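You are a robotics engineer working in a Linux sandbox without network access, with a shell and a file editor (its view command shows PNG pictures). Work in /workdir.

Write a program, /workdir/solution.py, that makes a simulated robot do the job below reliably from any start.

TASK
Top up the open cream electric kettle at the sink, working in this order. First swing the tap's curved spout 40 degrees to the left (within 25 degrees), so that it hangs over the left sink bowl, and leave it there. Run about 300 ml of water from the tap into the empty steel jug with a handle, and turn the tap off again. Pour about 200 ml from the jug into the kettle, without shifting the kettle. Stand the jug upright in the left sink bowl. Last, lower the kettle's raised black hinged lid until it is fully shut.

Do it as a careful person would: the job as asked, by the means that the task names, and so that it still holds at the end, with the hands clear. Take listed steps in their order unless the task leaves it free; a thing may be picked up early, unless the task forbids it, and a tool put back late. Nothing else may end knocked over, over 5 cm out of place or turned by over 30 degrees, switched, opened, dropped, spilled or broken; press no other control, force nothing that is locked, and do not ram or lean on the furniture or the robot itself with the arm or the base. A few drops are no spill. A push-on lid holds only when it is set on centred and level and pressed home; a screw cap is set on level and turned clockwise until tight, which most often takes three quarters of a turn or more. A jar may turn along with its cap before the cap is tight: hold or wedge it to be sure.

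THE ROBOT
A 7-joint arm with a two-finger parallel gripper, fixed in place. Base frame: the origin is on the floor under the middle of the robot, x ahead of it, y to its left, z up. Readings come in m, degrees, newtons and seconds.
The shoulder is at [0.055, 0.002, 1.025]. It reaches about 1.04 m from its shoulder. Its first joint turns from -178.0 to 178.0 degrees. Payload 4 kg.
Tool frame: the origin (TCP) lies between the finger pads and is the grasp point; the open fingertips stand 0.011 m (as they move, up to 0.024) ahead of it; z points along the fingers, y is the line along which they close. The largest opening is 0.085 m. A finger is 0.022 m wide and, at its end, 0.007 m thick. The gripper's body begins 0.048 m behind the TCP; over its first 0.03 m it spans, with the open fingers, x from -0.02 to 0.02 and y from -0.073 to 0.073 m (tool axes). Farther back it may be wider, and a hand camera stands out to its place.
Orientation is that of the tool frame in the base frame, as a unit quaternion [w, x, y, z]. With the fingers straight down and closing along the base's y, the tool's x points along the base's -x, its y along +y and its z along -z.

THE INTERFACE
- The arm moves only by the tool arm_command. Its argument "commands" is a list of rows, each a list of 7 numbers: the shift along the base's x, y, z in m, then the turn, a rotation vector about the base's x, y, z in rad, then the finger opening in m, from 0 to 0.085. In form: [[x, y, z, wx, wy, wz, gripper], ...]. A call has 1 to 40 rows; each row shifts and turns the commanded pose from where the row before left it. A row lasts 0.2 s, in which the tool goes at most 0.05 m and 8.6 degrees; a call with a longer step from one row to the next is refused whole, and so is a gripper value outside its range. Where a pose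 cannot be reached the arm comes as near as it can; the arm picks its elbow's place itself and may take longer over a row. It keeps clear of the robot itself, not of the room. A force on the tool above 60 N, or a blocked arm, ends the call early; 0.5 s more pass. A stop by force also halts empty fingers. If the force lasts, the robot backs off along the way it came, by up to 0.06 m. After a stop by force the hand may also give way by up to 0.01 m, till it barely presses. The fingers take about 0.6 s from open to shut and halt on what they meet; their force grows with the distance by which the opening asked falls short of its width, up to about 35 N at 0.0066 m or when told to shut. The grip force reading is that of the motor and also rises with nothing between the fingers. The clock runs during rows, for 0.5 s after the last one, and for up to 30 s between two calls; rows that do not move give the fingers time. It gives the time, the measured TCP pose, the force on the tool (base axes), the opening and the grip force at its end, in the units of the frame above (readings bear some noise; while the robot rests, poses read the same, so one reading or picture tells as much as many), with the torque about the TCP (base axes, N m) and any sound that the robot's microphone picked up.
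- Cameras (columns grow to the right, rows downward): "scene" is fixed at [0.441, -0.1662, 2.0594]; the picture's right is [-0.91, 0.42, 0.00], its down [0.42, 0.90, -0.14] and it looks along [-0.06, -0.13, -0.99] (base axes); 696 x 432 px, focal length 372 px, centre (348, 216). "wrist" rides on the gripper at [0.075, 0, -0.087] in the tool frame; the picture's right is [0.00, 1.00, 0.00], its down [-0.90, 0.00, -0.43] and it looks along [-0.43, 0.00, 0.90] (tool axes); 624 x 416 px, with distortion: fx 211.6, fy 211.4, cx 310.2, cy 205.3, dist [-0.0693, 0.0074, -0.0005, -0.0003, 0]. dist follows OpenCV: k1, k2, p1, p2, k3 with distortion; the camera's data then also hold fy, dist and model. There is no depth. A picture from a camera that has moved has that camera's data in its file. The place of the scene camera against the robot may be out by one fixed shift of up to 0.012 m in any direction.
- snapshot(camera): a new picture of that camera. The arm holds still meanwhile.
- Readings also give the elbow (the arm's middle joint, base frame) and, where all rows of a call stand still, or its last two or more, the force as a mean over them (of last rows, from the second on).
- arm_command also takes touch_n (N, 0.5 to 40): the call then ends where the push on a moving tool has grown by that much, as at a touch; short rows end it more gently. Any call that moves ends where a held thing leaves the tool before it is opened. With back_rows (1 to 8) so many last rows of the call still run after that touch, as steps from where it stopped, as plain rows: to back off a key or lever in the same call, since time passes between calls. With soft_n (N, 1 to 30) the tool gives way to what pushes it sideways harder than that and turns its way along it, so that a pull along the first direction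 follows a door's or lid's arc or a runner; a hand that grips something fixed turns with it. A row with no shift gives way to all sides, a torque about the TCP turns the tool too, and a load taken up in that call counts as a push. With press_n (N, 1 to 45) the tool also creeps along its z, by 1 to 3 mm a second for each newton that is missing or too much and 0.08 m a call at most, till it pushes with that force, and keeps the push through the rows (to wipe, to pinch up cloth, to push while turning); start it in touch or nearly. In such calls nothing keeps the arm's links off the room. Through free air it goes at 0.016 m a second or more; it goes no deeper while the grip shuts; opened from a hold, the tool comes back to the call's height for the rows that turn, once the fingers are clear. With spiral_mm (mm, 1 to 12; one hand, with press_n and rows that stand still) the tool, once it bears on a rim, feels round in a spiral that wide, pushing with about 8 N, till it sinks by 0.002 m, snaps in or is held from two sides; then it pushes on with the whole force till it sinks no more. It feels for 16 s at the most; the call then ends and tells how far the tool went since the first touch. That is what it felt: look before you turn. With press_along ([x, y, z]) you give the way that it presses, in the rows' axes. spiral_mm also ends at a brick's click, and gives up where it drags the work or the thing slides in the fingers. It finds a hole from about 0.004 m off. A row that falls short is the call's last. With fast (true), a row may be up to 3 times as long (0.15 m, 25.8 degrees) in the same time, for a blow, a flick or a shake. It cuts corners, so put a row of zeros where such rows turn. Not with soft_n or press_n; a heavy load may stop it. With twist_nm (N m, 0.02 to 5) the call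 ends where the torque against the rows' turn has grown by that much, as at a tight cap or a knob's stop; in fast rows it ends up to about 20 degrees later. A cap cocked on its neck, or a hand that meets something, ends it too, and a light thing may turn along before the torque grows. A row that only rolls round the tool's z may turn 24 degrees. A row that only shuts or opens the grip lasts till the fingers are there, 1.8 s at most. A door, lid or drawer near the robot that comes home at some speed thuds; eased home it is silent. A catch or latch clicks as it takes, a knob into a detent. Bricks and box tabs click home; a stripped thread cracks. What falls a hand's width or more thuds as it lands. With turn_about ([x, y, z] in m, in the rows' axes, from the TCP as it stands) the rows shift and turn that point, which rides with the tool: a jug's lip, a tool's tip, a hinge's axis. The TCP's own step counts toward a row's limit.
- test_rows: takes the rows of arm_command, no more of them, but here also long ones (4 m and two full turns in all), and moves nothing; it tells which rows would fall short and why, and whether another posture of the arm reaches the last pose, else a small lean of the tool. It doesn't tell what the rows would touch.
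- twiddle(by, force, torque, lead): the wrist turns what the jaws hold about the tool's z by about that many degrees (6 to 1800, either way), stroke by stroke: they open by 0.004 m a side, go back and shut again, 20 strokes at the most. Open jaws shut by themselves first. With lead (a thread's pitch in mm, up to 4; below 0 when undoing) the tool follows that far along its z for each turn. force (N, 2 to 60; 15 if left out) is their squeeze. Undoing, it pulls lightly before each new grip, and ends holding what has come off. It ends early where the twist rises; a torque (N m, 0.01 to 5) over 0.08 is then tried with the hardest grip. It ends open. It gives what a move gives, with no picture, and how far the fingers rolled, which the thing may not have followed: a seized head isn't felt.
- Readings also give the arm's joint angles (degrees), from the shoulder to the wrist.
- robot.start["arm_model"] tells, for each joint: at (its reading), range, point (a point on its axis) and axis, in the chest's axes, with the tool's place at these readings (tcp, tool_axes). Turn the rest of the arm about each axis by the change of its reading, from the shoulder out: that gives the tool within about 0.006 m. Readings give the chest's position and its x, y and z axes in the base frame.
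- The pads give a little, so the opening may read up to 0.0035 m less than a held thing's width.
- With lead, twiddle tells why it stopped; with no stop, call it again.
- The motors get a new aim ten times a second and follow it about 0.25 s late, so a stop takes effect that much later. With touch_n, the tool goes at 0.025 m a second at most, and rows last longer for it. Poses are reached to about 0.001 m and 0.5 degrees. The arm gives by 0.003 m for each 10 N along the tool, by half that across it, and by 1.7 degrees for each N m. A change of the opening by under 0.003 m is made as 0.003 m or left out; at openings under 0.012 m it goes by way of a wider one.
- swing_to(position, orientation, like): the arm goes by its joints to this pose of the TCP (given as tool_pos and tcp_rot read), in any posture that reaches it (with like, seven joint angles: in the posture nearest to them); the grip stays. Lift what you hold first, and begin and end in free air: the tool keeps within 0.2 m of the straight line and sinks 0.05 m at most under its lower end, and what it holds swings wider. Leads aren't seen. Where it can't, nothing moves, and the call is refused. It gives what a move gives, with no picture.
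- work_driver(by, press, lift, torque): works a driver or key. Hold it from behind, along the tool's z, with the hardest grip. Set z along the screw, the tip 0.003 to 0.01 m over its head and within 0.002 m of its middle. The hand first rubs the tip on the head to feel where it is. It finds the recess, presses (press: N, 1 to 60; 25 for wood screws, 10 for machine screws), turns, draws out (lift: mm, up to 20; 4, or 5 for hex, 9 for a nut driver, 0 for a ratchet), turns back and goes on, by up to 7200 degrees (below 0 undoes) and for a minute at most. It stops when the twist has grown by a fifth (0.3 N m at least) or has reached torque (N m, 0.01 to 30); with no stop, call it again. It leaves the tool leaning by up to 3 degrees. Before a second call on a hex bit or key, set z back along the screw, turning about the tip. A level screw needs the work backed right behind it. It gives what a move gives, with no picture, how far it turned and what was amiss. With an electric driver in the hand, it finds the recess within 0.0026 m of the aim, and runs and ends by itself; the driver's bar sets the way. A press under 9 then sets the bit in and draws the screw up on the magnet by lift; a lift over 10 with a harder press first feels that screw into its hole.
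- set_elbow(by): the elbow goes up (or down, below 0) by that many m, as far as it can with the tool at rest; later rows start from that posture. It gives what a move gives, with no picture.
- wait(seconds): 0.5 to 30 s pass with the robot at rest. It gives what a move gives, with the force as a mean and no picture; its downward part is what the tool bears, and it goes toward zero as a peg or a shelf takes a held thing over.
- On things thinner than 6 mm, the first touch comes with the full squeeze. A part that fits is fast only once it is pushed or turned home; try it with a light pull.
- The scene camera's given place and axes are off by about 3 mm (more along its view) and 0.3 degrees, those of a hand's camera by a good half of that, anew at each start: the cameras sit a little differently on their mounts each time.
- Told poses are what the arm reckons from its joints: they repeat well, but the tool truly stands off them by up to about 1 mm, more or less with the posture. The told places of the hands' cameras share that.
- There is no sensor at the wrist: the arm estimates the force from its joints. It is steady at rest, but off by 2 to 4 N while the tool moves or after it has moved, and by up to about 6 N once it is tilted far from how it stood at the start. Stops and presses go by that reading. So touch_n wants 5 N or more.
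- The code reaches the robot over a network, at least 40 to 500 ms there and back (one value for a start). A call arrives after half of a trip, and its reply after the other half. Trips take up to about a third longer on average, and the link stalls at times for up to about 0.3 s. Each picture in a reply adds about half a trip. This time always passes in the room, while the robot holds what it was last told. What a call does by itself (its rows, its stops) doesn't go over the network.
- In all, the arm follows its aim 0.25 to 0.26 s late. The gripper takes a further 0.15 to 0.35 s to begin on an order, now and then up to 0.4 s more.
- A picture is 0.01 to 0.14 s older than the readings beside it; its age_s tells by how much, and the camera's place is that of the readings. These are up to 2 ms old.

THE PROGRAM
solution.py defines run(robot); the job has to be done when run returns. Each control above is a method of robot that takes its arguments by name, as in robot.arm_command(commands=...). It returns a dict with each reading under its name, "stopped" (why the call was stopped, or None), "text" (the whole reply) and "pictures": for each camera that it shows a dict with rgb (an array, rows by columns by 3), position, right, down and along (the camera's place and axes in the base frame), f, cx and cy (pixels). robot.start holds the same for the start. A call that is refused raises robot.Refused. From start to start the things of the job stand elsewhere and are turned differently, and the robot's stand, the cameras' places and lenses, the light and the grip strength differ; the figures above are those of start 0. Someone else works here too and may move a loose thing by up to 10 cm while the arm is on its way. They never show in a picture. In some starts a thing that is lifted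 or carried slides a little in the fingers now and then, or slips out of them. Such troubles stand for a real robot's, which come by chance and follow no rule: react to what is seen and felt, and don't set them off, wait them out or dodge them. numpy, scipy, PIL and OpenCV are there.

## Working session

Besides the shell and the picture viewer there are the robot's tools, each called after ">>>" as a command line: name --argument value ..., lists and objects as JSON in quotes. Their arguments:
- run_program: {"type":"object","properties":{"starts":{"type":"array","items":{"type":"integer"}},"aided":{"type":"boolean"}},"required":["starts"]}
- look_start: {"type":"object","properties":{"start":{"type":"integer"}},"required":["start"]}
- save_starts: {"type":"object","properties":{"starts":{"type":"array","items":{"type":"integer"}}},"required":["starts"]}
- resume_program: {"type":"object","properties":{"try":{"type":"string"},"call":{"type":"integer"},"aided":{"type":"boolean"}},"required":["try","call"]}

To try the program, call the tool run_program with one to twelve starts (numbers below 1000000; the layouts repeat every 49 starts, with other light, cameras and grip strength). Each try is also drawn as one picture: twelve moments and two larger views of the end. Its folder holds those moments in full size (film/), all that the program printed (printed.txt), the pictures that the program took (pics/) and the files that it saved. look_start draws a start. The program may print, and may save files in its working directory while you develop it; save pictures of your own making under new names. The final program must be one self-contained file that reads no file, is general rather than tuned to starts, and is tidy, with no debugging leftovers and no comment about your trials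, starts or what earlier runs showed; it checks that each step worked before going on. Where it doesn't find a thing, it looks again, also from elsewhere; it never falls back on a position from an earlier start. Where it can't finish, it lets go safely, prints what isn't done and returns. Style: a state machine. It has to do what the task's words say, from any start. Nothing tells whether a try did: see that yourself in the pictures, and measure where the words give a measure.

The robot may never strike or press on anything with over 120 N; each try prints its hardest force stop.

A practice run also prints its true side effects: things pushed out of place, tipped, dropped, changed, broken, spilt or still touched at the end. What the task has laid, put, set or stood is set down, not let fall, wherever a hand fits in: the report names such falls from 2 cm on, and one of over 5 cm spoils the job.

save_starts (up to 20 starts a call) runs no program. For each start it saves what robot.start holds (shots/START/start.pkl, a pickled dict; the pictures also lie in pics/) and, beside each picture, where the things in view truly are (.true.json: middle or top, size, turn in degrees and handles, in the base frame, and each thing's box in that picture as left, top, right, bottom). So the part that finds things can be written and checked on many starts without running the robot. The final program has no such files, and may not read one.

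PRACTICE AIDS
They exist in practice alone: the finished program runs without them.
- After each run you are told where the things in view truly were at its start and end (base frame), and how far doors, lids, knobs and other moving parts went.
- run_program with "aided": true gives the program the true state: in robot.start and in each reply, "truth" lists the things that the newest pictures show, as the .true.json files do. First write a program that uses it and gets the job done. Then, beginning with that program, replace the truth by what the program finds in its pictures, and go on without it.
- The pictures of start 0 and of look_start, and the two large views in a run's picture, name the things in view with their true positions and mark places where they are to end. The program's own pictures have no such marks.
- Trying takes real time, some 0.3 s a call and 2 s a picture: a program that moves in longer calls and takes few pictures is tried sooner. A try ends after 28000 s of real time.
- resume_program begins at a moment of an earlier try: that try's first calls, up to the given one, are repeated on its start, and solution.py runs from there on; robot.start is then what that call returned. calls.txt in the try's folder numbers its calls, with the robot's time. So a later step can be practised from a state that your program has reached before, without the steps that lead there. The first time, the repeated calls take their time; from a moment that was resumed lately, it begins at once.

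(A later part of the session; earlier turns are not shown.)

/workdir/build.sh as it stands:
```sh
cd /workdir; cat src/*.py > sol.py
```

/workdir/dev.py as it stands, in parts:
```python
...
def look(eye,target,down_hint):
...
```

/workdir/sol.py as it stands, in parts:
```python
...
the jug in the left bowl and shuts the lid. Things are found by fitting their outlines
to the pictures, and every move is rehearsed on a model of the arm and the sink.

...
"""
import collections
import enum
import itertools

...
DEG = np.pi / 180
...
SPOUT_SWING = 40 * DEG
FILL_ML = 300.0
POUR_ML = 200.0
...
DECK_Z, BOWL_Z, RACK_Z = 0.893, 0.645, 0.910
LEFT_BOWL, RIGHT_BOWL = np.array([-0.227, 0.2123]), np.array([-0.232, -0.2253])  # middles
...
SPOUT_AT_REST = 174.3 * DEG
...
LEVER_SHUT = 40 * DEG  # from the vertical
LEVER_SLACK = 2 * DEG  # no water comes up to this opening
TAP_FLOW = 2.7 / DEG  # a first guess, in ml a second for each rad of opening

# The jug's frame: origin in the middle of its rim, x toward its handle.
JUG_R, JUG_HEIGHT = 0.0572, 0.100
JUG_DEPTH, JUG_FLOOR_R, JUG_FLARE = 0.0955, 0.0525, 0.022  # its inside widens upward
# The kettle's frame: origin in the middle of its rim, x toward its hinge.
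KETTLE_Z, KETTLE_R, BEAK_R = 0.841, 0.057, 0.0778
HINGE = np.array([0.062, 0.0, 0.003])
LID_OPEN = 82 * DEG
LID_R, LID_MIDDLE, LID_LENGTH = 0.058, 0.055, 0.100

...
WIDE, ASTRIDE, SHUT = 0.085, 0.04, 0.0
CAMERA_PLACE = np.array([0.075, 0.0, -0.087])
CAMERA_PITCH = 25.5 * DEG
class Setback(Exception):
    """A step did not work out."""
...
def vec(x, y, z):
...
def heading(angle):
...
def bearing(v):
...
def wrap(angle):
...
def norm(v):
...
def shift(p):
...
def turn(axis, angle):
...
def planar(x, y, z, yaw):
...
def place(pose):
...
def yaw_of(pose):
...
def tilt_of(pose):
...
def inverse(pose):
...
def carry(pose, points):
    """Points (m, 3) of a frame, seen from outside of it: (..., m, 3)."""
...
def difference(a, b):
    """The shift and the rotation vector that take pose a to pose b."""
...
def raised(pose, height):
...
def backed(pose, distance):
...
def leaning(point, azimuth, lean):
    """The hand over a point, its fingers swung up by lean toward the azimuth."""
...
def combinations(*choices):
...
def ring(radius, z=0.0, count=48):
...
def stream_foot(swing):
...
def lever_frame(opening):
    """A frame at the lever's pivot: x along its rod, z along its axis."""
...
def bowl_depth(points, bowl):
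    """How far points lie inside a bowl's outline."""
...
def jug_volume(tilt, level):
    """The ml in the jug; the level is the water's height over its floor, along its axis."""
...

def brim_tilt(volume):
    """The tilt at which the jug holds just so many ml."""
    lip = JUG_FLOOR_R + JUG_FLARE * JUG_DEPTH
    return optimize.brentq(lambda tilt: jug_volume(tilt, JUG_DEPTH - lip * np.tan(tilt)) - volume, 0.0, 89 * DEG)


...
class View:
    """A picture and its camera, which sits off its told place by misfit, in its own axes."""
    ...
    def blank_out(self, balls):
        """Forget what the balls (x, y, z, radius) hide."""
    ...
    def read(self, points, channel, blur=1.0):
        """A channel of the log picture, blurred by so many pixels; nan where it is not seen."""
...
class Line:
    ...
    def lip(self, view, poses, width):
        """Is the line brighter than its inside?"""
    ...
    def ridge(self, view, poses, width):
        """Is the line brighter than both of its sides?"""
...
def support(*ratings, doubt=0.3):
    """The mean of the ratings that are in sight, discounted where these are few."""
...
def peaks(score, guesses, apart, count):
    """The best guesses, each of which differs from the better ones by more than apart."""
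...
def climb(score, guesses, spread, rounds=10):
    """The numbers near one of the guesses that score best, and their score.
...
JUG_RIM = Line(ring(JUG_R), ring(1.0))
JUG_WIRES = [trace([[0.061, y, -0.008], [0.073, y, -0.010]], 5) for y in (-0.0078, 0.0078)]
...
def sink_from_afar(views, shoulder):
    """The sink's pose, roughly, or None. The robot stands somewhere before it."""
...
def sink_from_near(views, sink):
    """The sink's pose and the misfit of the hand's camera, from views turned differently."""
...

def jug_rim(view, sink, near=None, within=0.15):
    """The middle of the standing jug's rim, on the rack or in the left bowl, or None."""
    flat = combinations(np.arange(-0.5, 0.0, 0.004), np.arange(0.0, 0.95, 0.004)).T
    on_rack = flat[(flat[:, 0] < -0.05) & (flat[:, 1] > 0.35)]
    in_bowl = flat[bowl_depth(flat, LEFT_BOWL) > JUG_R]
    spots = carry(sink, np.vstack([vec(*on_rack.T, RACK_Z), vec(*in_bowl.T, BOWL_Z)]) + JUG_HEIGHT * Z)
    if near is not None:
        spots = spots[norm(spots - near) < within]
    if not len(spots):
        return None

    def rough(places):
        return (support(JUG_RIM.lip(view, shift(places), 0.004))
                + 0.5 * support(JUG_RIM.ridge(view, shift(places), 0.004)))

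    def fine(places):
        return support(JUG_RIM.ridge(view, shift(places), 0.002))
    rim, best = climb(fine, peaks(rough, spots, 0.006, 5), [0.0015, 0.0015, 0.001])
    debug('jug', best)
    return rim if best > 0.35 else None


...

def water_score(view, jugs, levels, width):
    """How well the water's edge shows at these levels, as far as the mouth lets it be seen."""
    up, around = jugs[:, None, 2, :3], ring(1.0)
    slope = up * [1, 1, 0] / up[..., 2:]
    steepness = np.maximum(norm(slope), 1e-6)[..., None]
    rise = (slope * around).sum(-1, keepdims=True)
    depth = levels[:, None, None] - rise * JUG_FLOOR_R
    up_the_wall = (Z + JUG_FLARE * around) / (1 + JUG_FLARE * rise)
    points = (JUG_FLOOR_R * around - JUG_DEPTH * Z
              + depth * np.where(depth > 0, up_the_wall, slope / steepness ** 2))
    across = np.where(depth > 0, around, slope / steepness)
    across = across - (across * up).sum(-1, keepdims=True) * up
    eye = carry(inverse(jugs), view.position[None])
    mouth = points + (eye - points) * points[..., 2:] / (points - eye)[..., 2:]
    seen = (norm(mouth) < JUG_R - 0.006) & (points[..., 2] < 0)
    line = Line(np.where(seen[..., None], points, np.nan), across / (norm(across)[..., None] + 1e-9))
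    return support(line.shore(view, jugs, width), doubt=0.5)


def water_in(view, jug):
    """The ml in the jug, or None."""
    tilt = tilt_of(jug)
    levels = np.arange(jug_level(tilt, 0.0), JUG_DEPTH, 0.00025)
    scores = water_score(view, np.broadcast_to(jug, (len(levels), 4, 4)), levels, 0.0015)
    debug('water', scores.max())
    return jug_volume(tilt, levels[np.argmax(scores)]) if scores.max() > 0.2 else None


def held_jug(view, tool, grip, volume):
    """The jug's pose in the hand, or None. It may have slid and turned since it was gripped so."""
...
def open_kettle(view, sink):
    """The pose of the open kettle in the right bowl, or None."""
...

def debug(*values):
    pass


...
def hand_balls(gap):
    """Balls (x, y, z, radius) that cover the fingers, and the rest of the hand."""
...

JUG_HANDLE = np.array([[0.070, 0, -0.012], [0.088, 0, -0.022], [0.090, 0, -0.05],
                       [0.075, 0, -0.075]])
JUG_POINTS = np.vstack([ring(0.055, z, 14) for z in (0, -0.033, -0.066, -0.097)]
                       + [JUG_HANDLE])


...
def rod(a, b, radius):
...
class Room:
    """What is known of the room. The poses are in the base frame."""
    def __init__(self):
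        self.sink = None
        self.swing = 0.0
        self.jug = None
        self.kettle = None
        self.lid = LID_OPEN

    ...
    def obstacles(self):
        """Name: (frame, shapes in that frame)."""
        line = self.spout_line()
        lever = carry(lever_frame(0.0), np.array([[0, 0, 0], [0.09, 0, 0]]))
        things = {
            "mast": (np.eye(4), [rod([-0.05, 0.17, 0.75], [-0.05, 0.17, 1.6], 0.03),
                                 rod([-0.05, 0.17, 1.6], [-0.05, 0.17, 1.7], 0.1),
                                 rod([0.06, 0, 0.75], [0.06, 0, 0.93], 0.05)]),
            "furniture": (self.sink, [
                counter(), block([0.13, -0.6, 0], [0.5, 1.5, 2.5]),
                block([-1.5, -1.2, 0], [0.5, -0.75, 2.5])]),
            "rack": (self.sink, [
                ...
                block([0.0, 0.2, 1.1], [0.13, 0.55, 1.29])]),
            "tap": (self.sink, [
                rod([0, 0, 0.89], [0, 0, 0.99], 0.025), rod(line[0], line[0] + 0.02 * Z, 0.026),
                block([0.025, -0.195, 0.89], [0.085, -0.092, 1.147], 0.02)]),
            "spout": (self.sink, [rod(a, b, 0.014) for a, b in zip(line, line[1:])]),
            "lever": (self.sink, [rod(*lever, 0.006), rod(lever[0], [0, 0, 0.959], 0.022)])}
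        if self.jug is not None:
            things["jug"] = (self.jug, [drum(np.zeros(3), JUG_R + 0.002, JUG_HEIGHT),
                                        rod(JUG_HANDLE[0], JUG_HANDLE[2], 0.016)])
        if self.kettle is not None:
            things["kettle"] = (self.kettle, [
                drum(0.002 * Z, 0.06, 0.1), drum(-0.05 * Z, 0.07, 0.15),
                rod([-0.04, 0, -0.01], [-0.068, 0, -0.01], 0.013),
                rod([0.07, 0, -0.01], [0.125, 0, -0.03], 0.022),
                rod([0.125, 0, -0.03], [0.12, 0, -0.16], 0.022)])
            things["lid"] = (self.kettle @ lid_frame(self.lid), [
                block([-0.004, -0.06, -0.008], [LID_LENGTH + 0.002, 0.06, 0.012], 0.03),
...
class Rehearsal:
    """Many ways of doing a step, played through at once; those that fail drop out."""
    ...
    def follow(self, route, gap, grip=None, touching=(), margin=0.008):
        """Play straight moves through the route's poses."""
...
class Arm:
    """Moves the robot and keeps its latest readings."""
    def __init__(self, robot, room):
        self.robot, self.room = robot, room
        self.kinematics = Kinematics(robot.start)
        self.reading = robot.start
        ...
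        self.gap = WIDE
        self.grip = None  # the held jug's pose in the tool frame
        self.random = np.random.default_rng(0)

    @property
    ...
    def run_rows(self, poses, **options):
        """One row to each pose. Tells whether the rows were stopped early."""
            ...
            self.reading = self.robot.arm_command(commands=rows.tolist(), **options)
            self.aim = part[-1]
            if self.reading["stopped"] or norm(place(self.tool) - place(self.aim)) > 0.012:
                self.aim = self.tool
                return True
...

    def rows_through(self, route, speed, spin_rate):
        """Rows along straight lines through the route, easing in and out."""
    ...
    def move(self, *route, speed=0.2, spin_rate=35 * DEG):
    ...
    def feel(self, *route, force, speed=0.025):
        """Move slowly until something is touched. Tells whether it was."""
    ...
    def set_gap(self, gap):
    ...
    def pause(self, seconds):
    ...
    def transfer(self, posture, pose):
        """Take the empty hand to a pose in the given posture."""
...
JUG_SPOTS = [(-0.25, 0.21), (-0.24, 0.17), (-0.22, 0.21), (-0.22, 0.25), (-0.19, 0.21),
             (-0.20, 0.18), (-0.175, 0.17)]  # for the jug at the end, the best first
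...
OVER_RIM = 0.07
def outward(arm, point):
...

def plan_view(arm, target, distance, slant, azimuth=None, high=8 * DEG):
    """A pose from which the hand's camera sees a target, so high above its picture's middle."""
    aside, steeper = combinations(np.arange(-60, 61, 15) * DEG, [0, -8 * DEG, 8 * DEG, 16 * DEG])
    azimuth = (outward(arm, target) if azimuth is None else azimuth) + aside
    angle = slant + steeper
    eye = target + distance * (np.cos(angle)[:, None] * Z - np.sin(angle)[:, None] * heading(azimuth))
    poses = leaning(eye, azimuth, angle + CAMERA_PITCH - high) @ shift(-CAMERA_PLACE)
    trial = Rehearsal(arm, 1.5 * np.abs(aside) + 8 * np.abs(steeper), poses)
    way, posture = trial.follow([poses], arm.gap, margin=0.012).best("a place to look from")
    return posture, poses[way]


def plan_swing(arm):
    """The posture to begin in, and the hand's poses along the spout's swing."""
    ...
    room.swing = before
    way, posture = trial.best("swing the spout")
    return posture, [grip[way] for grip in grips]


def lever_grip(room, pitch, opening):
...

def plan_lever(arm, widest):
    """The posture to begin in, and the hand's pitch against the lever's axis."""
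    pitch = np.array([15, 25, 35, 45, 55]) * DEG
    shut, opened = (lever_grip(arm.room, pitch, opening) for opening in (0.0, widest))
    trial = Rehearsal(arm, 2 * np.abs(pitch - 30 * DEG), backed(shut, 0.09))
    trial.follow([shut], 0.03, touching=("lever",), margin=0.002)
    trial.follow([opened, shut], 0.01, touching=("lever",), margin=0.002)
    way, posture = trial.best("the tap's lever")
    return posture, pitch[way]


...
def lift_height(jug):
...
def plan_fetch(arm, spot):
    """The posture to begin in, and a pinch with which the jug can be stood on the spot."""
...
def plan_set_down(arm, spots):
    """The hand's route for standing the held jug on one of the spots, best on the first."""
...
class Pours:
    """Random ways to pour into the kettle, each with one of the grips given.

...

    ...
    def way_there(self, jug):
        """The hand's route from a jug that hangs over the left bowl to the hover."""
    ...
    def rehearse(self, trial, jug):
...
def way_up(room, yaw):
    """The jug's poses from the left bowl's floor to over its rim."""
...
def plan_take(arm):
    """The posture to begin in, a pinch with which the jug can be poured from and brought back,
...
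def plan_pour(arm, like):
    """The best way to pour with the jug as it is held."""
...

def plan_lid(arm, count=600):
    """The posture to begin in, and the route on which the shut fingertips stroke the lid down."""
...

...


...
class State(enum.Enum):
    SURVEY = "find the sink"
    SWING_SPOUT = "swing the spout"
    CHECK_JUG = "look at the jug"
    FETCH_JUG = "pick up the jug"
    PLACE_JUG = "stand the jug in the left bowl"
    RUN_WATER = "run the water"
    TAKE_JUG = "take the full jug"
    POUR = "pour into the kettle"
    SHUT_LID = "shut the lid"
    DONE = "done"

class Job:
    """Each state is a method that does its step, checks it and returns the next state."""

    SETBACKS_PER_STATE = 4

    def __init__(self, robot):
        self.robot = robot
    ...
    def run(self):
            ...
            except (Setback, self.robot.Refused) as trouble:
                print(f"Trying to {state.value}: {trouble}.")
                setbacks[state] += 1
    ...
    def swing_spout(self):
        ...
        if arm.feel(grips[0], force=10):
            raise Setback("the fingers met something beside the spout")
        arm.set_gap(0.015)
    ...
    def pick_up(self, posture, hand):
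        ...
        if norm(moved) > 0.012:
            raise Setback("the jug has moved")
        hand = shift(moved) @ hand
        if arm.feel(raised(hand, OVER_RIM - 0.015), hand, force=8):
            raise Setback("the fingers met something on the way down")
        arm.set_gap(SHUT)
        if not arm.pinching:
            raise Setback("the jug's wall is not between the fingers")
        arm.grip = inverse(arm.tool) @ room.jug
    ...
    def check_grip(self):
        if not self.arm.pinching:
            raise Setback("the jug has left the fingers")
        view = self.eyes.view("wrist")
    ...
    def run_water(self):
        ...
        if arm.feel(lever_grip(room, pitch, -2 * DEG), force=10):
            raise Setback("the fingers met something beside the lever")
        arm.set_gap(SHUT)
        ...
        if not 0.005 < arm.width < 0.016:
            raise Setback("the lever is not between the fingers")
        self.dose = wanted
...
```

```bash
cd /workdir; export OMP_NUM_THREADS=1 OPENBLAS_NUM_THREADS=1; cp -r src src_old; python3 - <<'E'
s=open('src/a_head.py').read()
s=s.replace("import collections\nimport enum","import collections\nimport contextlib\nimport enum")
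s=s.replace("KETTLE_Z, KETTLE_R, BEAK_R = 0.841, 0.057, 0.0778","KETTLE_Z, KETTLE_R = 0.841, 0.057")
s=s.replace("""LID_R, LID_MIDDLE, LID_LENGTH = 0.058, 0.055, 0.100""","""LID_MIDDLE, LID_LENGTH = 0.055, 0.100""")
open('src/a_head.py','w').write(s)

s=open('src/b_see.py').read()
a=s.index("def jug_rim"); b=s.index("def water_score")
s=s[:a]+'''def jug_rim(view, sink, near=None):
    """The middle of the standing jug's rim, on or by the rack or in the left bowl, or None."""
    flat = combinations(np.arange(-0.52, 0.0, 0.004), np.arange(0.0, 0.95, 0.004)).T
    beside = flat[(flat[:, 0] < -0.05) & (flat[:, 1] > 0.35)]
    in_bowl = flat[bowl_depth(flat, LEFT_BOWL) > JUG_R]
    feet = np.vstack([vec(*beside.T, RACK_Z), vec(*beside.T, DECK_Z), vec(*in_bowl.T, BOWL_Z)])
    spots = carry(sink, feet + JUG_HEIGHT * Z)
    if near is not None:
        spots = spots[norm(spots - near) < 0.13]
    if not len(spots):
        return None

    def rough(places):
        return (support(JUG_RIM.lip(view, shift(places), 0.004))
                + 0.5 * support(JUG_RIM.ridge(view, shift(places), 0.004)))

    def fine(places):
        return support(JUG_RIM.ridge(view, shift(places), 0.002))
    rim, best = climb(fine, peaks(rough, spots, 0.006, 5), [0.0015, 0.0015, 0.001])
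    debug('jug', best)
    return rim if best > 0.35 else None


def handle_yaw(view, rim):
    """Which way the standing jug's handle points, from a view straight down on it."""
    yaws = np.arange(0, 360, 1.5) * DEG
    jugs = shift(rim) @ turn(Z, yaws)
    scores = support(*(wire.ridge(view, jugs, 0.005) for wire in JUG_WIRES), doubt=1.0)
    debug('handle', scores.max(), scores[np.abs(wrap(yaws - yaws[np.argmax(scores)])) > 25 * DEG].max())
    return yaws[np.argmax(scores)]


'''+s[b:]
s=s.replace('''    """The ml in the jug, or None."""''','''    """The ml in the jug."""''').replace("if scores.max() > 0.2 else None\n\n\ndef held_jug","if scores.max() > 0.2 else 0.0\n\n\ndef held_jug")
s=s.replace('''def debug(*values):''','''def agreed(readings, expected):
    """A volume from the first reading that agrees with the expected one or with an earlier one."""
    earlier = [expected]
    for reading in readings:
        debug('reading', reading, 'expected', expected)
        for other in earlier:
            if abs(reading - other) < 30:
                return (2 * reading + other) / 3
        earlier.append(reading)
    raise Setback("the water's level does not show clearly")


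def debug(*values):''')
open('src/b_see.py','w').write(s)

s=open('src/c_plan.py').read()
s=s.replace('''JUG_HANDLE = np.array([[0.070, 0, -0.012], [0.088, 0, -0.022], [0.090, 0, -0.05],
                       [0.075, 0, -0.075]])
JUG_POINTS = np.vstack([ring(0.055, z, 14) for z in (0, -0.033, -0.066, -0.097)]
                       + [JUG_HANDLE])
''','''def jug_balls(jug):
    """Balls (x, y, z, radius) that cover the jug."""
    return np.column_stack([carry(jug, vec(0.0, 0.0, [0.0, -0.05, -0.095])), [0.062, 0.06, 0.058]])


JUG_HANDLE = np.array([[0.070, 0, -0.012], [0.084, 0, -0.022], [0.090, 0, -0.05], [0.090, 0, -0.08]])
JUG_POINTS = np.vstack([ring(0.055, z, 14) for z in (0, -0.033, -0.066, -0.097)] + [JUG_HANDLE])
''')
s=s.replace("rod(JUG_HANDLE[0], JUG_HANDLE[2], 0.016)","rod(JUG_HANDLE[0], JUG_HANDLE[3], 0.016)")
s=s.replace("""        self.grip = None  # the held jug's pose in the tool frame
""","""        self.grip = None  # the held jug's pose in the tool frame
        self.sounds = ""
""")
s=s.replace("""            self.aim = part[-1]
            if self.reading["stopped"]""","""            self.aim = part[-1]
            self.sounds += str(self.reading.get("heard", ""))
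            if self.reading["stopped"]""")
open('src/c_plan.py','w').write(s)

s=open('src/d_ways.py').read()
s=s.replace('''    aside, steeper = combinations(np.arange(-60, 61, 15) * DEG, [0, -8 * DEG, 8 * DEG, 16 * DEG])
    azimuth = (outward(arm, target) if azimuth is None else azimuth) + aside
    angle = slant + steeper
    eye = target + distance * (np.cos(angle)[:, None] * Z - np.sin(angle)[:, None] * heading(azimuth))
    poses = leaning(eye, azimuth, angle + CAMERA_PITCH - high) @ shift(-CAMERA_PLACE)
    trial = Rehearsal(arm, 1.5 * np.abs(aside) + 8 * np.abs(steeper), poses)
''','''    aside, flatter, farther = combinations(np.arange(-60, 61, 15) * DEG,
                                           np.array([0, -8, 8, 16]) * DEG, [0, -0.2, 0.3])
    azimuth, angle = azimuth + aside, slant + flatter
    back = np.cos(angle)[:, None] * Z - np.sin(angle)[:, None] * heading(azimuth)
    eye = target + distance * (1 + farther[:, None]) * back
    poses = leaning(eye, azimuth, angle + CAMERA_PITCH - high) @ shift(-CAMERA_PLACE)
    trial = Rehearsal(arm, 1.5 * np.abs(aside) + 8 * np.abs(flatter) + 6 * np.abs(farther), poses)
''').replace("def plan_view(arm, target, distance, slant, azimuth=None, high=8 * DEG):","def plan_view(arm, target, azimuth, distance, slant, high):")
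s=s.replace('''def plan_lever(arm, widest):
    """The posture to begin in, and the hand's pitch against the lever's axis."""
    pitch = np.array([15, 25, 35, 45, 55]) * DEG
    shut, opened = (lever_grip(arm.room, pitch, opening) for opening in (0.0, widest))
    trial = Rehearsal(arm, 2 * np.abs(pitch - 30 * DEG), backed(shut, 0.09))
    trial.follow([shut], 0.03, touching=("lever",), margin=0.002)
    trial.follow([opened, shut], 0.01, touching=("lever",), margin=0.002)
    way, posture = trial.best("the tap's lever")
    return posture, pitch[way]
''','''def plan_lever(arm):
    """The posture to begin in, and the hand's pitch against the lever's axis."""
    pitch = np.array([15, 25, 35, 45, 55]) * DEG
    first, opened, shut = (lever_grip(arm.room, pitch, opening)
                           for opening in (arm.room.lever, LEVER_OPEN, 0.0))
    trial = Rehearsal(arm, 2 * np.abs(pitch - 30 * DEG), backed(first, 0.09))
    trial.follow([first], 0.03, touching=("lever",), margin=0.002)
    trial.follow([opened, shut], 0.01, touching=("lever",), margin=0.002)
    way, posture = trial.best("the tap's lever")
    return posture, pitch[way]


def lever_stroke(seconds):
    """The lever's openings, row by row, that run as much water as so many seconds fully open."""
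    ramp = list(LEVER_OPEN * np.array([0.25, 0.5, 0.75]))
    ramp_rows = 2 * sum(opening - LEVER_SLACK for opening in ramp) / (LEVER_OPEN - LEVER_SLACK)
    hold = int(np.clip(round(seconds / 0.2 - ramp_rows), 1, 31))
    return ramp + [LEVER_OPEN] * hold + ramp[::-1] + [0.0, -3 * DEG, -3 * DEG], 0.2 * (ramp_rows + hold)
''')
s=s.replace('''def plan_lid(arm''','''def plan_lookout(arm, pour, count=2000, kept=80):
    """A pose on the way to the pour from which the hand's camera sees the kettle past the jug."""
    room, jug = arm.room, arm.aim @ arm.grip
    halfway = pour.way_there(jug)[0] @ arm.grip
    change = arm.random.uniform(-1, 1, (count, 3)) * [0.2, 0.2, 60 * DEG]
    change[0] = 0
    poses = shift(vec(*change[:, :2].T, 0.0)) @ halfway @ turn(Z, change[:, 2]) @ inverse(arm.grip)
    rays = carry(inverse(poses) @ room.kettle, ring(0.08, 0.0, 12)) - CAMERA_PLACE
    balls = np.vstack([hand_balls(0.008)[0], jug_balls(arm.grip)])
    toward = balls[:, :3] - CAMERA_PLACE
    hidden = rays @ toward.T > norm(rays)[..., None] * np.sqrt(norm(toward) ** 2 - balls[:, 3] ** 2)
    up, aside, ahead = np.moveaxis(carry(turn(Y, CAMERA_PITCH), rays), -1, 0)
    hidden = hidden.any(-1) | (np.abs(up) > 0.85 * ahead) | (np.abs(aside) > 1.2 * ahead)
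    offset = norm((place(poses @ shift(CAMERA_PLACE)) - place(room.kettle))[:, :2])
    cost = 15 * hidden.mean(-1) + 10 * offset + norm(change * [5, 5, 1])
    tried = np.append(np.argsort(cost + arm.random.exponential(1, count))[:kept], 0)
    trial = Rehearsal(arm, cost[tried]).follow([poses[tried]], SHUT, arm.grip, margin=0.006)
    way, _ = pour.rehearse(trial, jug).best("the kettle")
    debug('lookout hidden', hidden.mean(-1)[tried[way]], offset[tried[way]])
    return poses[tried[way]]


def plan_lid(arm''')
open('src/d_ways.py','w').write(s)

s=open('src/a_head.py').read()
s=s.replace("""LEVER_SLACK = 2 * DEG  # no water comes up to this opening
TAP_FLOW = 2.7 / DEG  # a first guess, in ml a second for each rad of opening
""","""LEVER_SLACK = 2 * DEG  # no water comes up to this opening
LEVER_OPEN = 16 * DEG
TAP_FLOW = 38.0  # a first guess for that opening, in ml a second
""")
open('src/a_head.py','w').write(s)
s=open('src/c_plan.py').read()
s=s.replace("""        self.swing = 0.0
        self.jug = None""","""        self.swing = 0.0
        self.lever = 0.0
        self.jug = None""").replace("lever = carry(lever_frame(0.0)","lever = carry(lever_frame(self.lever)")
open('src/c_plan.py','w').write(s)
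E
cat > src/e_job.py <<'E'
# ---------------------------------------------------------------- the job

JUG_HAUNTS = np.array([[-0.25, 0.58, RACK_Z], [-0.25, 0.2, BOWL_Z], [-0.3, 0.76, RACK_Z],
                       [-0.32, 0.42, RACK_Z], [-0.33, 0.28, BOWL_Z], [-0.2, 0.12, BOWL_Z]])


class State(enum.Enum):
    SURVEY = "find the sink"
    SWING_SPOUT = "swing the spout"
    FIND_JUG = "find the jug"
    FETCH_JUG = "pick up the jug"
    PLACE_JUG = "stand the jug in the left bowl"
    RUN_WATER = "run the water"
    SHUT_TAP = "turn the tap off"
    GAUGE_JUG = "gauge the water in the jug"
    TAKE_JUG = "take the full jug"
    CARRY_JUG = "carry the jug to the kettle"
    POUR = "pour into the kettle"
    SHUT_LID = "shut the lid"
    RECOVER = "get clear"
    DONE = "end"


class Job:
    """Each state is a method that does its step, checks it and returns the next state.

    A step that fails raises a Setback. The job then gets the hand clear, looks afresh and
    goes on from what is still to be done.
    """

    SETBACKS_PER_STATE = 5

    def __init__(self, robot):
        self.robot = robot
        self.troubles = (Setback, robot.Refused)
        self.setbacks = collections.Counter()
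        self.room = Room()
        self.arm = Arm(robot, self.room)
        self.misfit = None  # of the hand's camera
        self.way_back = []  # the hand's route out of where it works
        self.lever_pitch = None  # while the fingers are on the lever
        self.pinched = None  # the grip on the jug as it was taken
        self.pour_numbers, self.way = None, None
        self.flow, self.tap_seconds = TAP_FLOW, 0.0
        self.in_jug, self.poured, self.gauged = 0.0, 0.0, True
        self.tilt_lag = 0.0  # how much later than reckoned the water comes over the lip

    def run(self):
        state = State.SURVEY
        while state is not State.DONE:
            try:
                state = getattr(self, state.name.lower())()
            except self.troubles as trouble:
                print(f"Trying to {state.value}: {trouble}.")
                self.setbacks[state] += 1
                state = State.RECOVER if self.setbacks[state] <= self.SETBACKS_PER_STATE else State.DONE
        self.withdraw()
        self.report()

    # What is done so far.

    @property
    def swung(self):
        return abs(self.room.swing - SPOUT_SWING) < 8 * DEG

    @property
    def filled(self):
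        return self.in_jug + self.poured > FILL_ML - 25

    @property
    def poured_enough(self):
        return self.poured > POUR_ML - 20

    @property
    def jug_spot(self):
        return place(inverse(self.room.sink) @ self.room.jug)

    @property
    def jug_in_bowl(self):
        return (self.room.jug is not None and self.jug_spot[2] < DECK_Z
                and bowl_depth(self.jug_spot, LEFT_BOWL) > JUG_R)

    @property
    def jug_under_tap(self):
        return self.jug_in_bowl and norm((self.jug_spot - stream_foot(self.room.swing))[:2]) < 0.02

    def next_step(self):
        """What comes next, with the hand empty and the jug seen standing."""
        if not self.jug_in_bowl:
            return State.FETCH_JUG
        if self.poured_enough:
            return State.SHUT_LID
        if not self.gauged:
            return State.GAUGE_JUG
        if self.filled:
            return State.TAKE_JUG
        return State.RUN_WATER if self.jug_under_tap else State.FETCH_JUG

    # Looking.

    def view(self, camera="wrist"):
        picture = self.robot.snapshot(camera=camera)["pictures"][camera]
        known = camera == "wrist" and self.misfit is not None
        return View(picture, self.misfit if known else np.zeros(3)).blank_out(self.arm.balls())

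    def look_at(self, target, distance, slant=0.0, high=8 * DEG, aside=0.0):
        arm = self.arm
        arm.set_gap(WIDE)
        arm.transfer(*plan_view(arm, target, outward(arm, target) + aside, distance, slant, high))
        return self.view()

    def jug_shift(self, view, limit=0.012):
        """How far off its known place the jug stands, which may be a little."""
        room = self.room
        rim = jug_rim(view, room.sink, place(room.jug))
        if rim is None:
            raise Setback("the jug is not where it was")
        step = rim - place(room.jug)
        room.jug = shift(step) @ room.jug
        if norm(step) > limit:
            raise Setback("the jug has moved")
        return step

    def find_kettle(self):
        room = self.room
        middle = place(room.sink @ shift([*RIGHT_BOWL, KETTLE_Z]))
        last = middle if room.kettle is None else place(room.kettle)
        for spot, aside in ((last, 0.0), (middle, 35 * DEG), (last, -35 * DEG)):
            kettle = open_kettle(self.look_at(spot, 0.3, 5 * DEG, aside=aside), room.sink)
            if kettle is not None and norm(place(kettle) - spot) > 0.06:
                room.kettle = kettle
                kettle = open_kettle(self.look_at(place(kettle), 0.3, 5 * DEG), room.sink)
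            if kettle is not None:
                room.kettle = kettle
                return
        raise Setback("the open kettle is not to be seen")

    def check_kettle(self, view):
        """Object if the kettle shows clearly, but not where it was."""
        if self.arm.grip is not None:
            view.blank_out(jug_balls(self.arm.tool @ self.arm.grip))
        kettle = open_kettle(view, self.room.sink)
        if kettle is not None and norm(place(kettle) - place(self.room.kettle)) > 0.015:
            self.room.kettle = shift(place(kettle) - place(self.room.kettle)) @ self.room.kettle
            raise Setback("the kettle has moved")

    def check_grip(self):
        """Follow the jug if it has slid in the fingers. Gives the view, and the jug's pose in it."""
        arm = self.arm
        if not arm.pinching:
            raise Setback("the jug has left the fingers")
        view = self.view()
        grip = held_jug(view, arm.tool, arm.grip, self.in_jug)
        if grip is None:
            raise Setback("the jug does not show in the fingers")
        step, rotvec = difference(arm.grip, grip)
        if norm(step) > 0.008 or norm(rotvec) > 5 * DEG:
            arm.grip = grip
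        return view, arm.tool @ grip

    def check_firm_grip(self):
        view, jug = self.check_grip()
        grip = self.arm.grip
        if place(inverse(grip))[2] > -0.004 or norm(difference(self.pinched, grip)[1]) > 15 * DEG:
            raise Setback("the jug has slid too far in the fingers")
        return view, jug

    # Parts of steps.

    def back_out(self):
        route, self.way_back = self.way_back, []
        self.arm.move(*route, speed=0.1, spin_rate=20 * DEG)

    def reach_in(self, posture, entry, gap):
        self.arm.set_gap(gap)
        self.arm.transfer(posture, entry)
        self.way_back = [entry]

    def pick_up(self, posture, hand):
        arm, room = self.arm, self.room
        self.reach_in(posture, raised(hand, OVER_RIM), ASTRIDE)
        hand = shift(self.jug_shift(self.view())) @ hand
        if arm.feel(raised(hand, OVER_RIM - 0.015), hand, force=8):
            raise Setback("the fingers met something on the way down")
        arm.set_gap(SHUT)
        if not arm.pinching:
            raise Setback("the jug's wall is not between the fingers")
        self.pinched = arm.grip = inverse(hand) @ room.jug
        self.way_back = []
        arm.move(raised(hand, lift_height(room.jug)), speed=0.06)
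        self.check_firm_grip()

    def lower_jug(self, depth):
        """Lower the jug until it stands, by so much at most."""
        if not self.arm.feel(raised(self.arm.aim, -depth), force=6, speed=0.015 + depth / 30):
            raise Setback("the jug met nothing to stand on")

    def let_go(self):
        """Open the fingers, and raise them off the jug as far as there is room."""
        arm = self.arm
        self.room.jug, arm.grip = None, None
        arm.set_gap(ASTRIDE)
        heights = OVER_RIM * np.array([1.0, 0.7, 0.4, 0.0])
        trial = Rehearsal(arm, -100 * heights).follow([raised(arm.aim, heights)], ASTRIDE, margin=0.0)
        self.way_back = [raised(arm.aim, heights[trial.best("over the jug")[0]])]
        self.back_out()

    def lever_at(self, opening):
        return lever_grip(self.room, self.lever_pitch, opening)

    def lever_opening(self):
        """The lever's opening, going by the fingers that hold it."""
        return bearing(place(inverse(self.room.sink @ lever_frame(0.0)) @ self.arm.tool))

    def grasp_lever(self):
        arm, room = self.arm, self.room
        posture, self.lever_pitch = plan_lever(arm)
        self.reach_in(posture, backed(self.lever_at(room.lever), 0.09), 0.03)
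        if arm.feel(self.lever_at(room.lever - 2 * DEG), force=10):
            raise Setback("the fingers met something beside the lever")
        arm.set_gap(SHUT)
        if not arm.pinching:
            raise Setback("the lever is not between the fingers")

    def release(self, gap):
        """Open the fingers to so much at least, and draw them back."""
        self.lever_pitch = None
        self.arm.set_gap(max(gap, self.arm.gap))
        self.back_out()

    def tilt_jug(self, first, last, rate):
        tilts = np.linspace(first, last, 5)[1:]
        self.way.grip = self.arm.grip
        self.arm.move(*(self.way.hand(tilt) for tilt in tilts), speed=0.05, spin_rate=rate)

    def held_readings(self):
        """The ml in the held jug, read at one tilt after another."""
        for tilt in Pours.FIRST_TILT - np.array([0, 5, 9]) * DEG:
            self.tilt_jug(tilt_of(self.arm.aim @ self.arm.grip), tilt, 10 * DEG)
            self.arm.pause(2.0)
            yield water_in(*self.check_grip())

    def standing_readings(self):
        """The ml in the standing jug, read from one side after another."""
        for aside in np.array([0, 35, -35]) * DEG:
            view = self.look_at(place(self.room.jug), 0.14, 38 * DEG, 28 * DEG, aside)
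            self.jug_shift(view)
            yield water_in(view, self.room.jug)

    # The states.

    def survey(self):
        arm, room = self.arm, self.room
        scene = self.view("scene")
        views = [scene, self.view()] if self.setbacks else [scene]
        sink = sink_from_afar(views, arm.kinematics.shoulder)
        if sink is None:
            arm.move(raised(arm.aim, 0.05) @ turn(Z, 30 * DEG))
            raise Setback("the sink's bowls are not to be seen")
        room.sink, rim = sink, jug_rim(scene, sink)
        room.jug = None if rim is None else shift(rim)
        views = []
        for y, azimuth in ((0.17, -40 * DEG), (-0.19, 50 * DEG)):
            target = place(sink @ shift([-0.24, y, 0.86]))
            aside = wrap(yaw_of(sink) + azimuth - outward(arm, target))
            views.append(self.look_at(target, 0.36, 5 * DEG, 0.0, aside))
        room.sink, self.misfit = sink_from_near(views, sink)
        room.kettle = open_kettle(views[-1], room.sink)
        if room.kettle is None:
            self.find_kettle()
        return State.SWING_SPOUT

    def swing_spout(self):
        arm, room = self.arm, self.room
        posture, grips = plan_swing(arm)
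        self.reach_in(posture, backed(grips[0], 0.08), 0.06)
        if arm.feel(grips[0], force=10):
            raise Setback("the fingers met something beside the spout")
        arm.set_gap(0.015)
        if not 0.019 < arm.width < 0.028:
            raise Setback("the spout is not between the fingers")
        arm.run_rows(arm.rows_through(grips[1:], 0.06, 35 * DEG))
        self.way_back = [backed(arm.aim, 0.08)]
        if 0.019 < arm.width < 0.028:
            room.swing = wrap(SPOUT_AT_REST - bearing(place(inverse(room.sink) @ arm.tool)))
        if not self.swung:
            raise Setback("the spout did not follow")
        self.release(0.06)
        return State.FIND_JUG

    def find_jug(self):
        """Look down on where the jug was last, and else on wherever it may stand."""
        room = self.room
        spots = carry(room.sink, JUG_HAUNTS + JUG_HEIGHT * Z)
        spots = list(spots[np.argsort(norm((spots - place(self.arm.tool))[:, :2]))])
        aside = [0.0, 35 * DEG, -35 * DEG][self.setbacks[State.FIND_JUG] % 3]
        for spot in ([] if room.jug is None else [place(room.jug)]) + spots:
            view = self.look_at(spot, 0.22, aside=aside)
            rim = jug_rim(view, room.sink)
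            if rim is not None and norm(rim - spot) > 0.03:
                room.jug = shift(rim)
                view = self.look_at(rim, 0.22, aside=aside)
                rim = jug_rim(view, room.sink, rim)
            if rim is not None:
                room.jug = shift(rim) @ turn(Z, handle_yaw(view, rim))
                return self.next_step()
        room.jug = None
        raise Setback("the jug is not to be seen standing")

    def jug_spots(self):
        return JUG_SPOTS if self.poured_enough else [stream_foot(self.room.swing)[:2]]

    def fetch_jug(self):
        self.pick_up(*plan_fetch(self.arm, self.jug_spots()[0]))
        return State.PLACE_JUG

    def place_jug(self):
        arm, room = self.arm, self.room
        self.back_out()
        arm.move(*plan_set_down(arm, self.jug_spots())[:-1], speed=0.12, spin_rate=25 * DEG)
        self.check_grip()
        arm.move(plan_set_down(arm, self.jug_spots())[-1], speed=0.06)
        for _ in range(3):
            self.lower_jug(0.03)
            jug = arm.tool @ arm.grip
            if place(jug)[2] < BOWL_Z + JUG_HEIGHT + 0.008:
                break
        self.let_go()
        room.jug = planar(*place(jug)[:2], BOWL_Z + JUG_HEIGHT, yaw_of(jug))
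        self.jug_shift(self.view(), 0.02)
        return self.next_step()

    def run_water(self):
        """Open the lever, hold it and bring it back, all in one call, so that the time is exact."""
        arm, room = self.arm, self.room
        self.grasp_lever()
        rim = jug_rim(self.view("scene"), room.sink, place(room.jug))
        if rim is not None and norm((rim - place(room.jug))[:2]) > 0.035:
            raise Setback("the jug is no longer under the spout")
        openings, self.tap_seconds = lever_stroke(min(FILL_ML - self.poured - self.in_jug, 200) / self.flow)
        room.lever, self.gauged = LEVER_OPEN, False
        arm.run_rows([self.lever_at(opening) for opening in openings])
        return State.SHUT_TAP

    def shut_tap(self):
        """Press the lever against its stop."""
        arm, room = self.arm, self.room
        if self.lever_pitch is None:
            self.grasp_lever()
        room.lever = float(np.clip(self.lever_opening(), DEG, LEVER_OPEN))
        if arm.pinching and room.lever > 3 * DEG:
            arm.move(self.lever_at(0.0), speed=0.05)
        at_stop = arm.pinching and arm.feel(self.lever_at(-10 * DEG), force=6, speed=0.01)
        self.way_back = [backed(arm.aim, 0.09)]
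        if not (at_stop and arm.pinching and self.lever_opening() < 1.5 * DEG):
            raise Setback("the lever is not at its stop")
        room.lever = 0.0
        self.release(0.03)
        return State.GAUGE_JUG

    def gauge_jug(self):
        volume = agreed(self.standing_readings(), self.in_jug + self.flow * self.tap_seconds)
        if self.tap_seconds > 2 and self.jug_under_tap:
            self.flow = np.clip((volume - self.in_jug) / self.tap_seconds, TAP_FLOW / 2, TAP_FLOW * 2)
        self.in_jug, self.tap_seconds, self.gauged = volume, 0.0, True
        return self.next_step()

    def take_jug(self):
        if self.setbacks[State.TAKE_JUG] > 1 and not self.jug_under_tap:
            return State.FETCH_JUG
        self.find_kettle()
        posture, hand, self.pour_numbers = plan_take(self.arm)
        self.pick_up(posture, hand)
        return State.CARRY_JUG

    def carry_jug(self):
        arm = self.arm
        jugs = way_up(self.room, yaw_of(arm.aim @ arm.grip))
        arm.move(*(jug @ inverse(arm.grip) for jug in jugs), speed=0.1, spin_rate=20 * DEG)
        self.check_firm_grip()
        self.way = plan_pour(arm, self.pour_numbers)
        halfway, hover = self.way.way_there(arm.aim @ arm.grip)
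        for route in ([plan_lookout(arm, self.way)], [halfway, hover]):
            self.way_back = [halfway]
            arm.move(*route, speed=0.1, spin_rate=20 * DEG)
            self.check_kettle(self.check_firm_grip()[0])
        self.way_back = [hover, halfway]
        return State.POUR

    def pour(self):
        """Tilt the jug to where it can hold only what is to stay in it, then gauge what did."""
        arm = self.arm
        self.tilt_jug(tilt_of(arm.aim @ arm.grip), Pours.FIRST_TILT, 8 * DEG)
        self.way_back = [arm.aim] + self.way_back[-2:]
        water, self.gauged = self.in_jug + self.poured, False
        first = min(brim_tilt(self.in_jug) + self.tilt_lag, Pours.LAST_TILT)
        last = min(brim_tilt(water - POUR_ML) + self.tilt_lag, Pours.LAST_TILT)
        for share in (0.0, 0.5, 0.85, 1.0):
            self.check_firm_grip()
            tilt = first + share * (last - first)
            self.tilt_jug(tilt_of(arm.aim @ arm.grip), tilt, (3.5 if share else 6) * DEG)
            self.in_jug = min(self.in_jug, brim_volume(tilt - self.tilt_lag))
            self.poured = water - self.in_jug
        arm.pause(2.0)
        self.in_jug = agreed(self.held_readings(), self.in_jug)
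        self.poured, self.gauged = water - self.in_jug, True
        self.tilt_lag = last - brim_tilt(max(self.in_jug, 1.0))
        if self.poured_enough:
            return State.PLACE_JUG
        self.setbacks[State.POUR] += 1
        return State.POUR if self.setbacks[State.POUR] <= self.SETBACKS_PER_STATE else State.DONE

    def shut_lid(self):
        """Stroke the lid down with the fingertips, press it home and look."""
        arm, room = self.arm, self.room
        self.find_kettle()
        posture, route = plan_lid(arm)
        self.reach_in(posture, route[0], SHUT)
        self.check_kettle(self.view())
        arm.sounds = ""
        touched = (arm.feel(*route[1:], force=12)
                   or arm.feel(raised(arm.aim, -0.035), force=7, speed=0.012))
        pressed_home = touched and 0.02 < place(arm.tool)[2] - KETTLE_Z < 0.042
        self.way_back = [raised(arm.aim, 0.1)]
        self.back_out()
        if open_kettle(self.look_at(place(room.kettle), 0.3, 5 * DEG), room.sink) is not None:
            raise Setback("the lid is still up")
        if not (pressed_home or "click" in arm.sounds):
            raise Setback("the lid was neither felt nor heard to shut")
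        room.lid = 0.0
        return State.DONE

    def recover(self):
        arm, room = self.arm, self.room
        if arm.grip is not None:
            if arm.pinching:
                return State.PLACE_JUG
            self.gauged = self.gauged and self.in_jug == 0
            self.let_go()
        self.release(0.06 if arm.gap == 0.015 else 0.03)
        if room.lever > 0:
            return State.SHUT_TAP
        if self.misfit is None:
            return State.SURVEY
        return State.FIND_JUG if self.swung else State.SWING_SPOUT

    # The end.

    def withdraw(self):
        """Leave the jug standing, the tap off and the hand clear, as far as that can be done."""
        arm = self.arm
        steps = [(self.place_jug, lambda: arm.grip is not None and arm.pinching),
                 (lambda: self.lower_jug(0.4), lambda: arm.grip is not None and arm.pinching),
                 (self.let_go, lambda: arm.grip is not None),
                 (self.shut_tap, lambda: self.room.lever > 0),
                 (lambda: self.release(ASTRIDE), lambda: self.way_back)]
        for step, needed in steps:
            if needed():
                with contextlib.suppress(*self.troubles):
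                    step()

    def report(self):
        steps = {"swing the spout over the left bowl": self.swung,
                 "run the water into the jug": self.filled,
                 "turn the tap off": self.room.lever == 0,
                 "pour into the kettle": self.poured_enough,
                 "stand the jug in the left bowl": self.poured_enough and self.jug_in_bowl,
                 "shut the lid": self.room.lid == 0}
        left = [step for step, done in steps.items() if not done]
        print(f"Ran about {self.in_jug + self.poured:.0f} ml and poured about {self.poured:.0f} ml.")
        print("Not done: " + "; ".join(left) + "." if left else "The job is done.")


def run(robot):
    Job(robot).run()
E
python3 - <<'E'
s=open('/workdir/src/a_head.py').read()
a=s.index("def brim_tilt")
s=s[:a]+'''def brim_volume(tilt):
    """The most that the jug holds at a tilt."""
    return jug_volume(tilt, JUG_DEPTH - (JUG_FLOOR_R + JUG_FLARE * JUG_DEPTH) * np.tan(tilt))


def brim_tilt(volume):
    return optimize.brentq(lambda tilt: brim_volume(tilt) - np.clip(volume, 1, 800), 0.0, 90 * DEG - 1e-4)


'''
open('/workdir/src/a_head.py','w').write(s)
E
sh build.sh; python3 -c "
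from sol import *
for v in (1,20,60,100,150,200,300,400,800): print(v,brim_tilt(v)/DEG)
print(lever_stroke(200/38)[1]*38,len(lever_stroke(200/38)[0]),len(lever_stroke(20)[0]),lever_stroke(.1)[1]*38)"
```

```text
1 87.81797942582264
20 81.89174349665235
60 74.49653498909649
100 68.84642855403168
150 62.993105502580676
200 58.01306058830149
300 49.76179893180759
400 42.878196922650275
800 6.769958530429807
201.94285714285712 33 40 27.142857142857142
```

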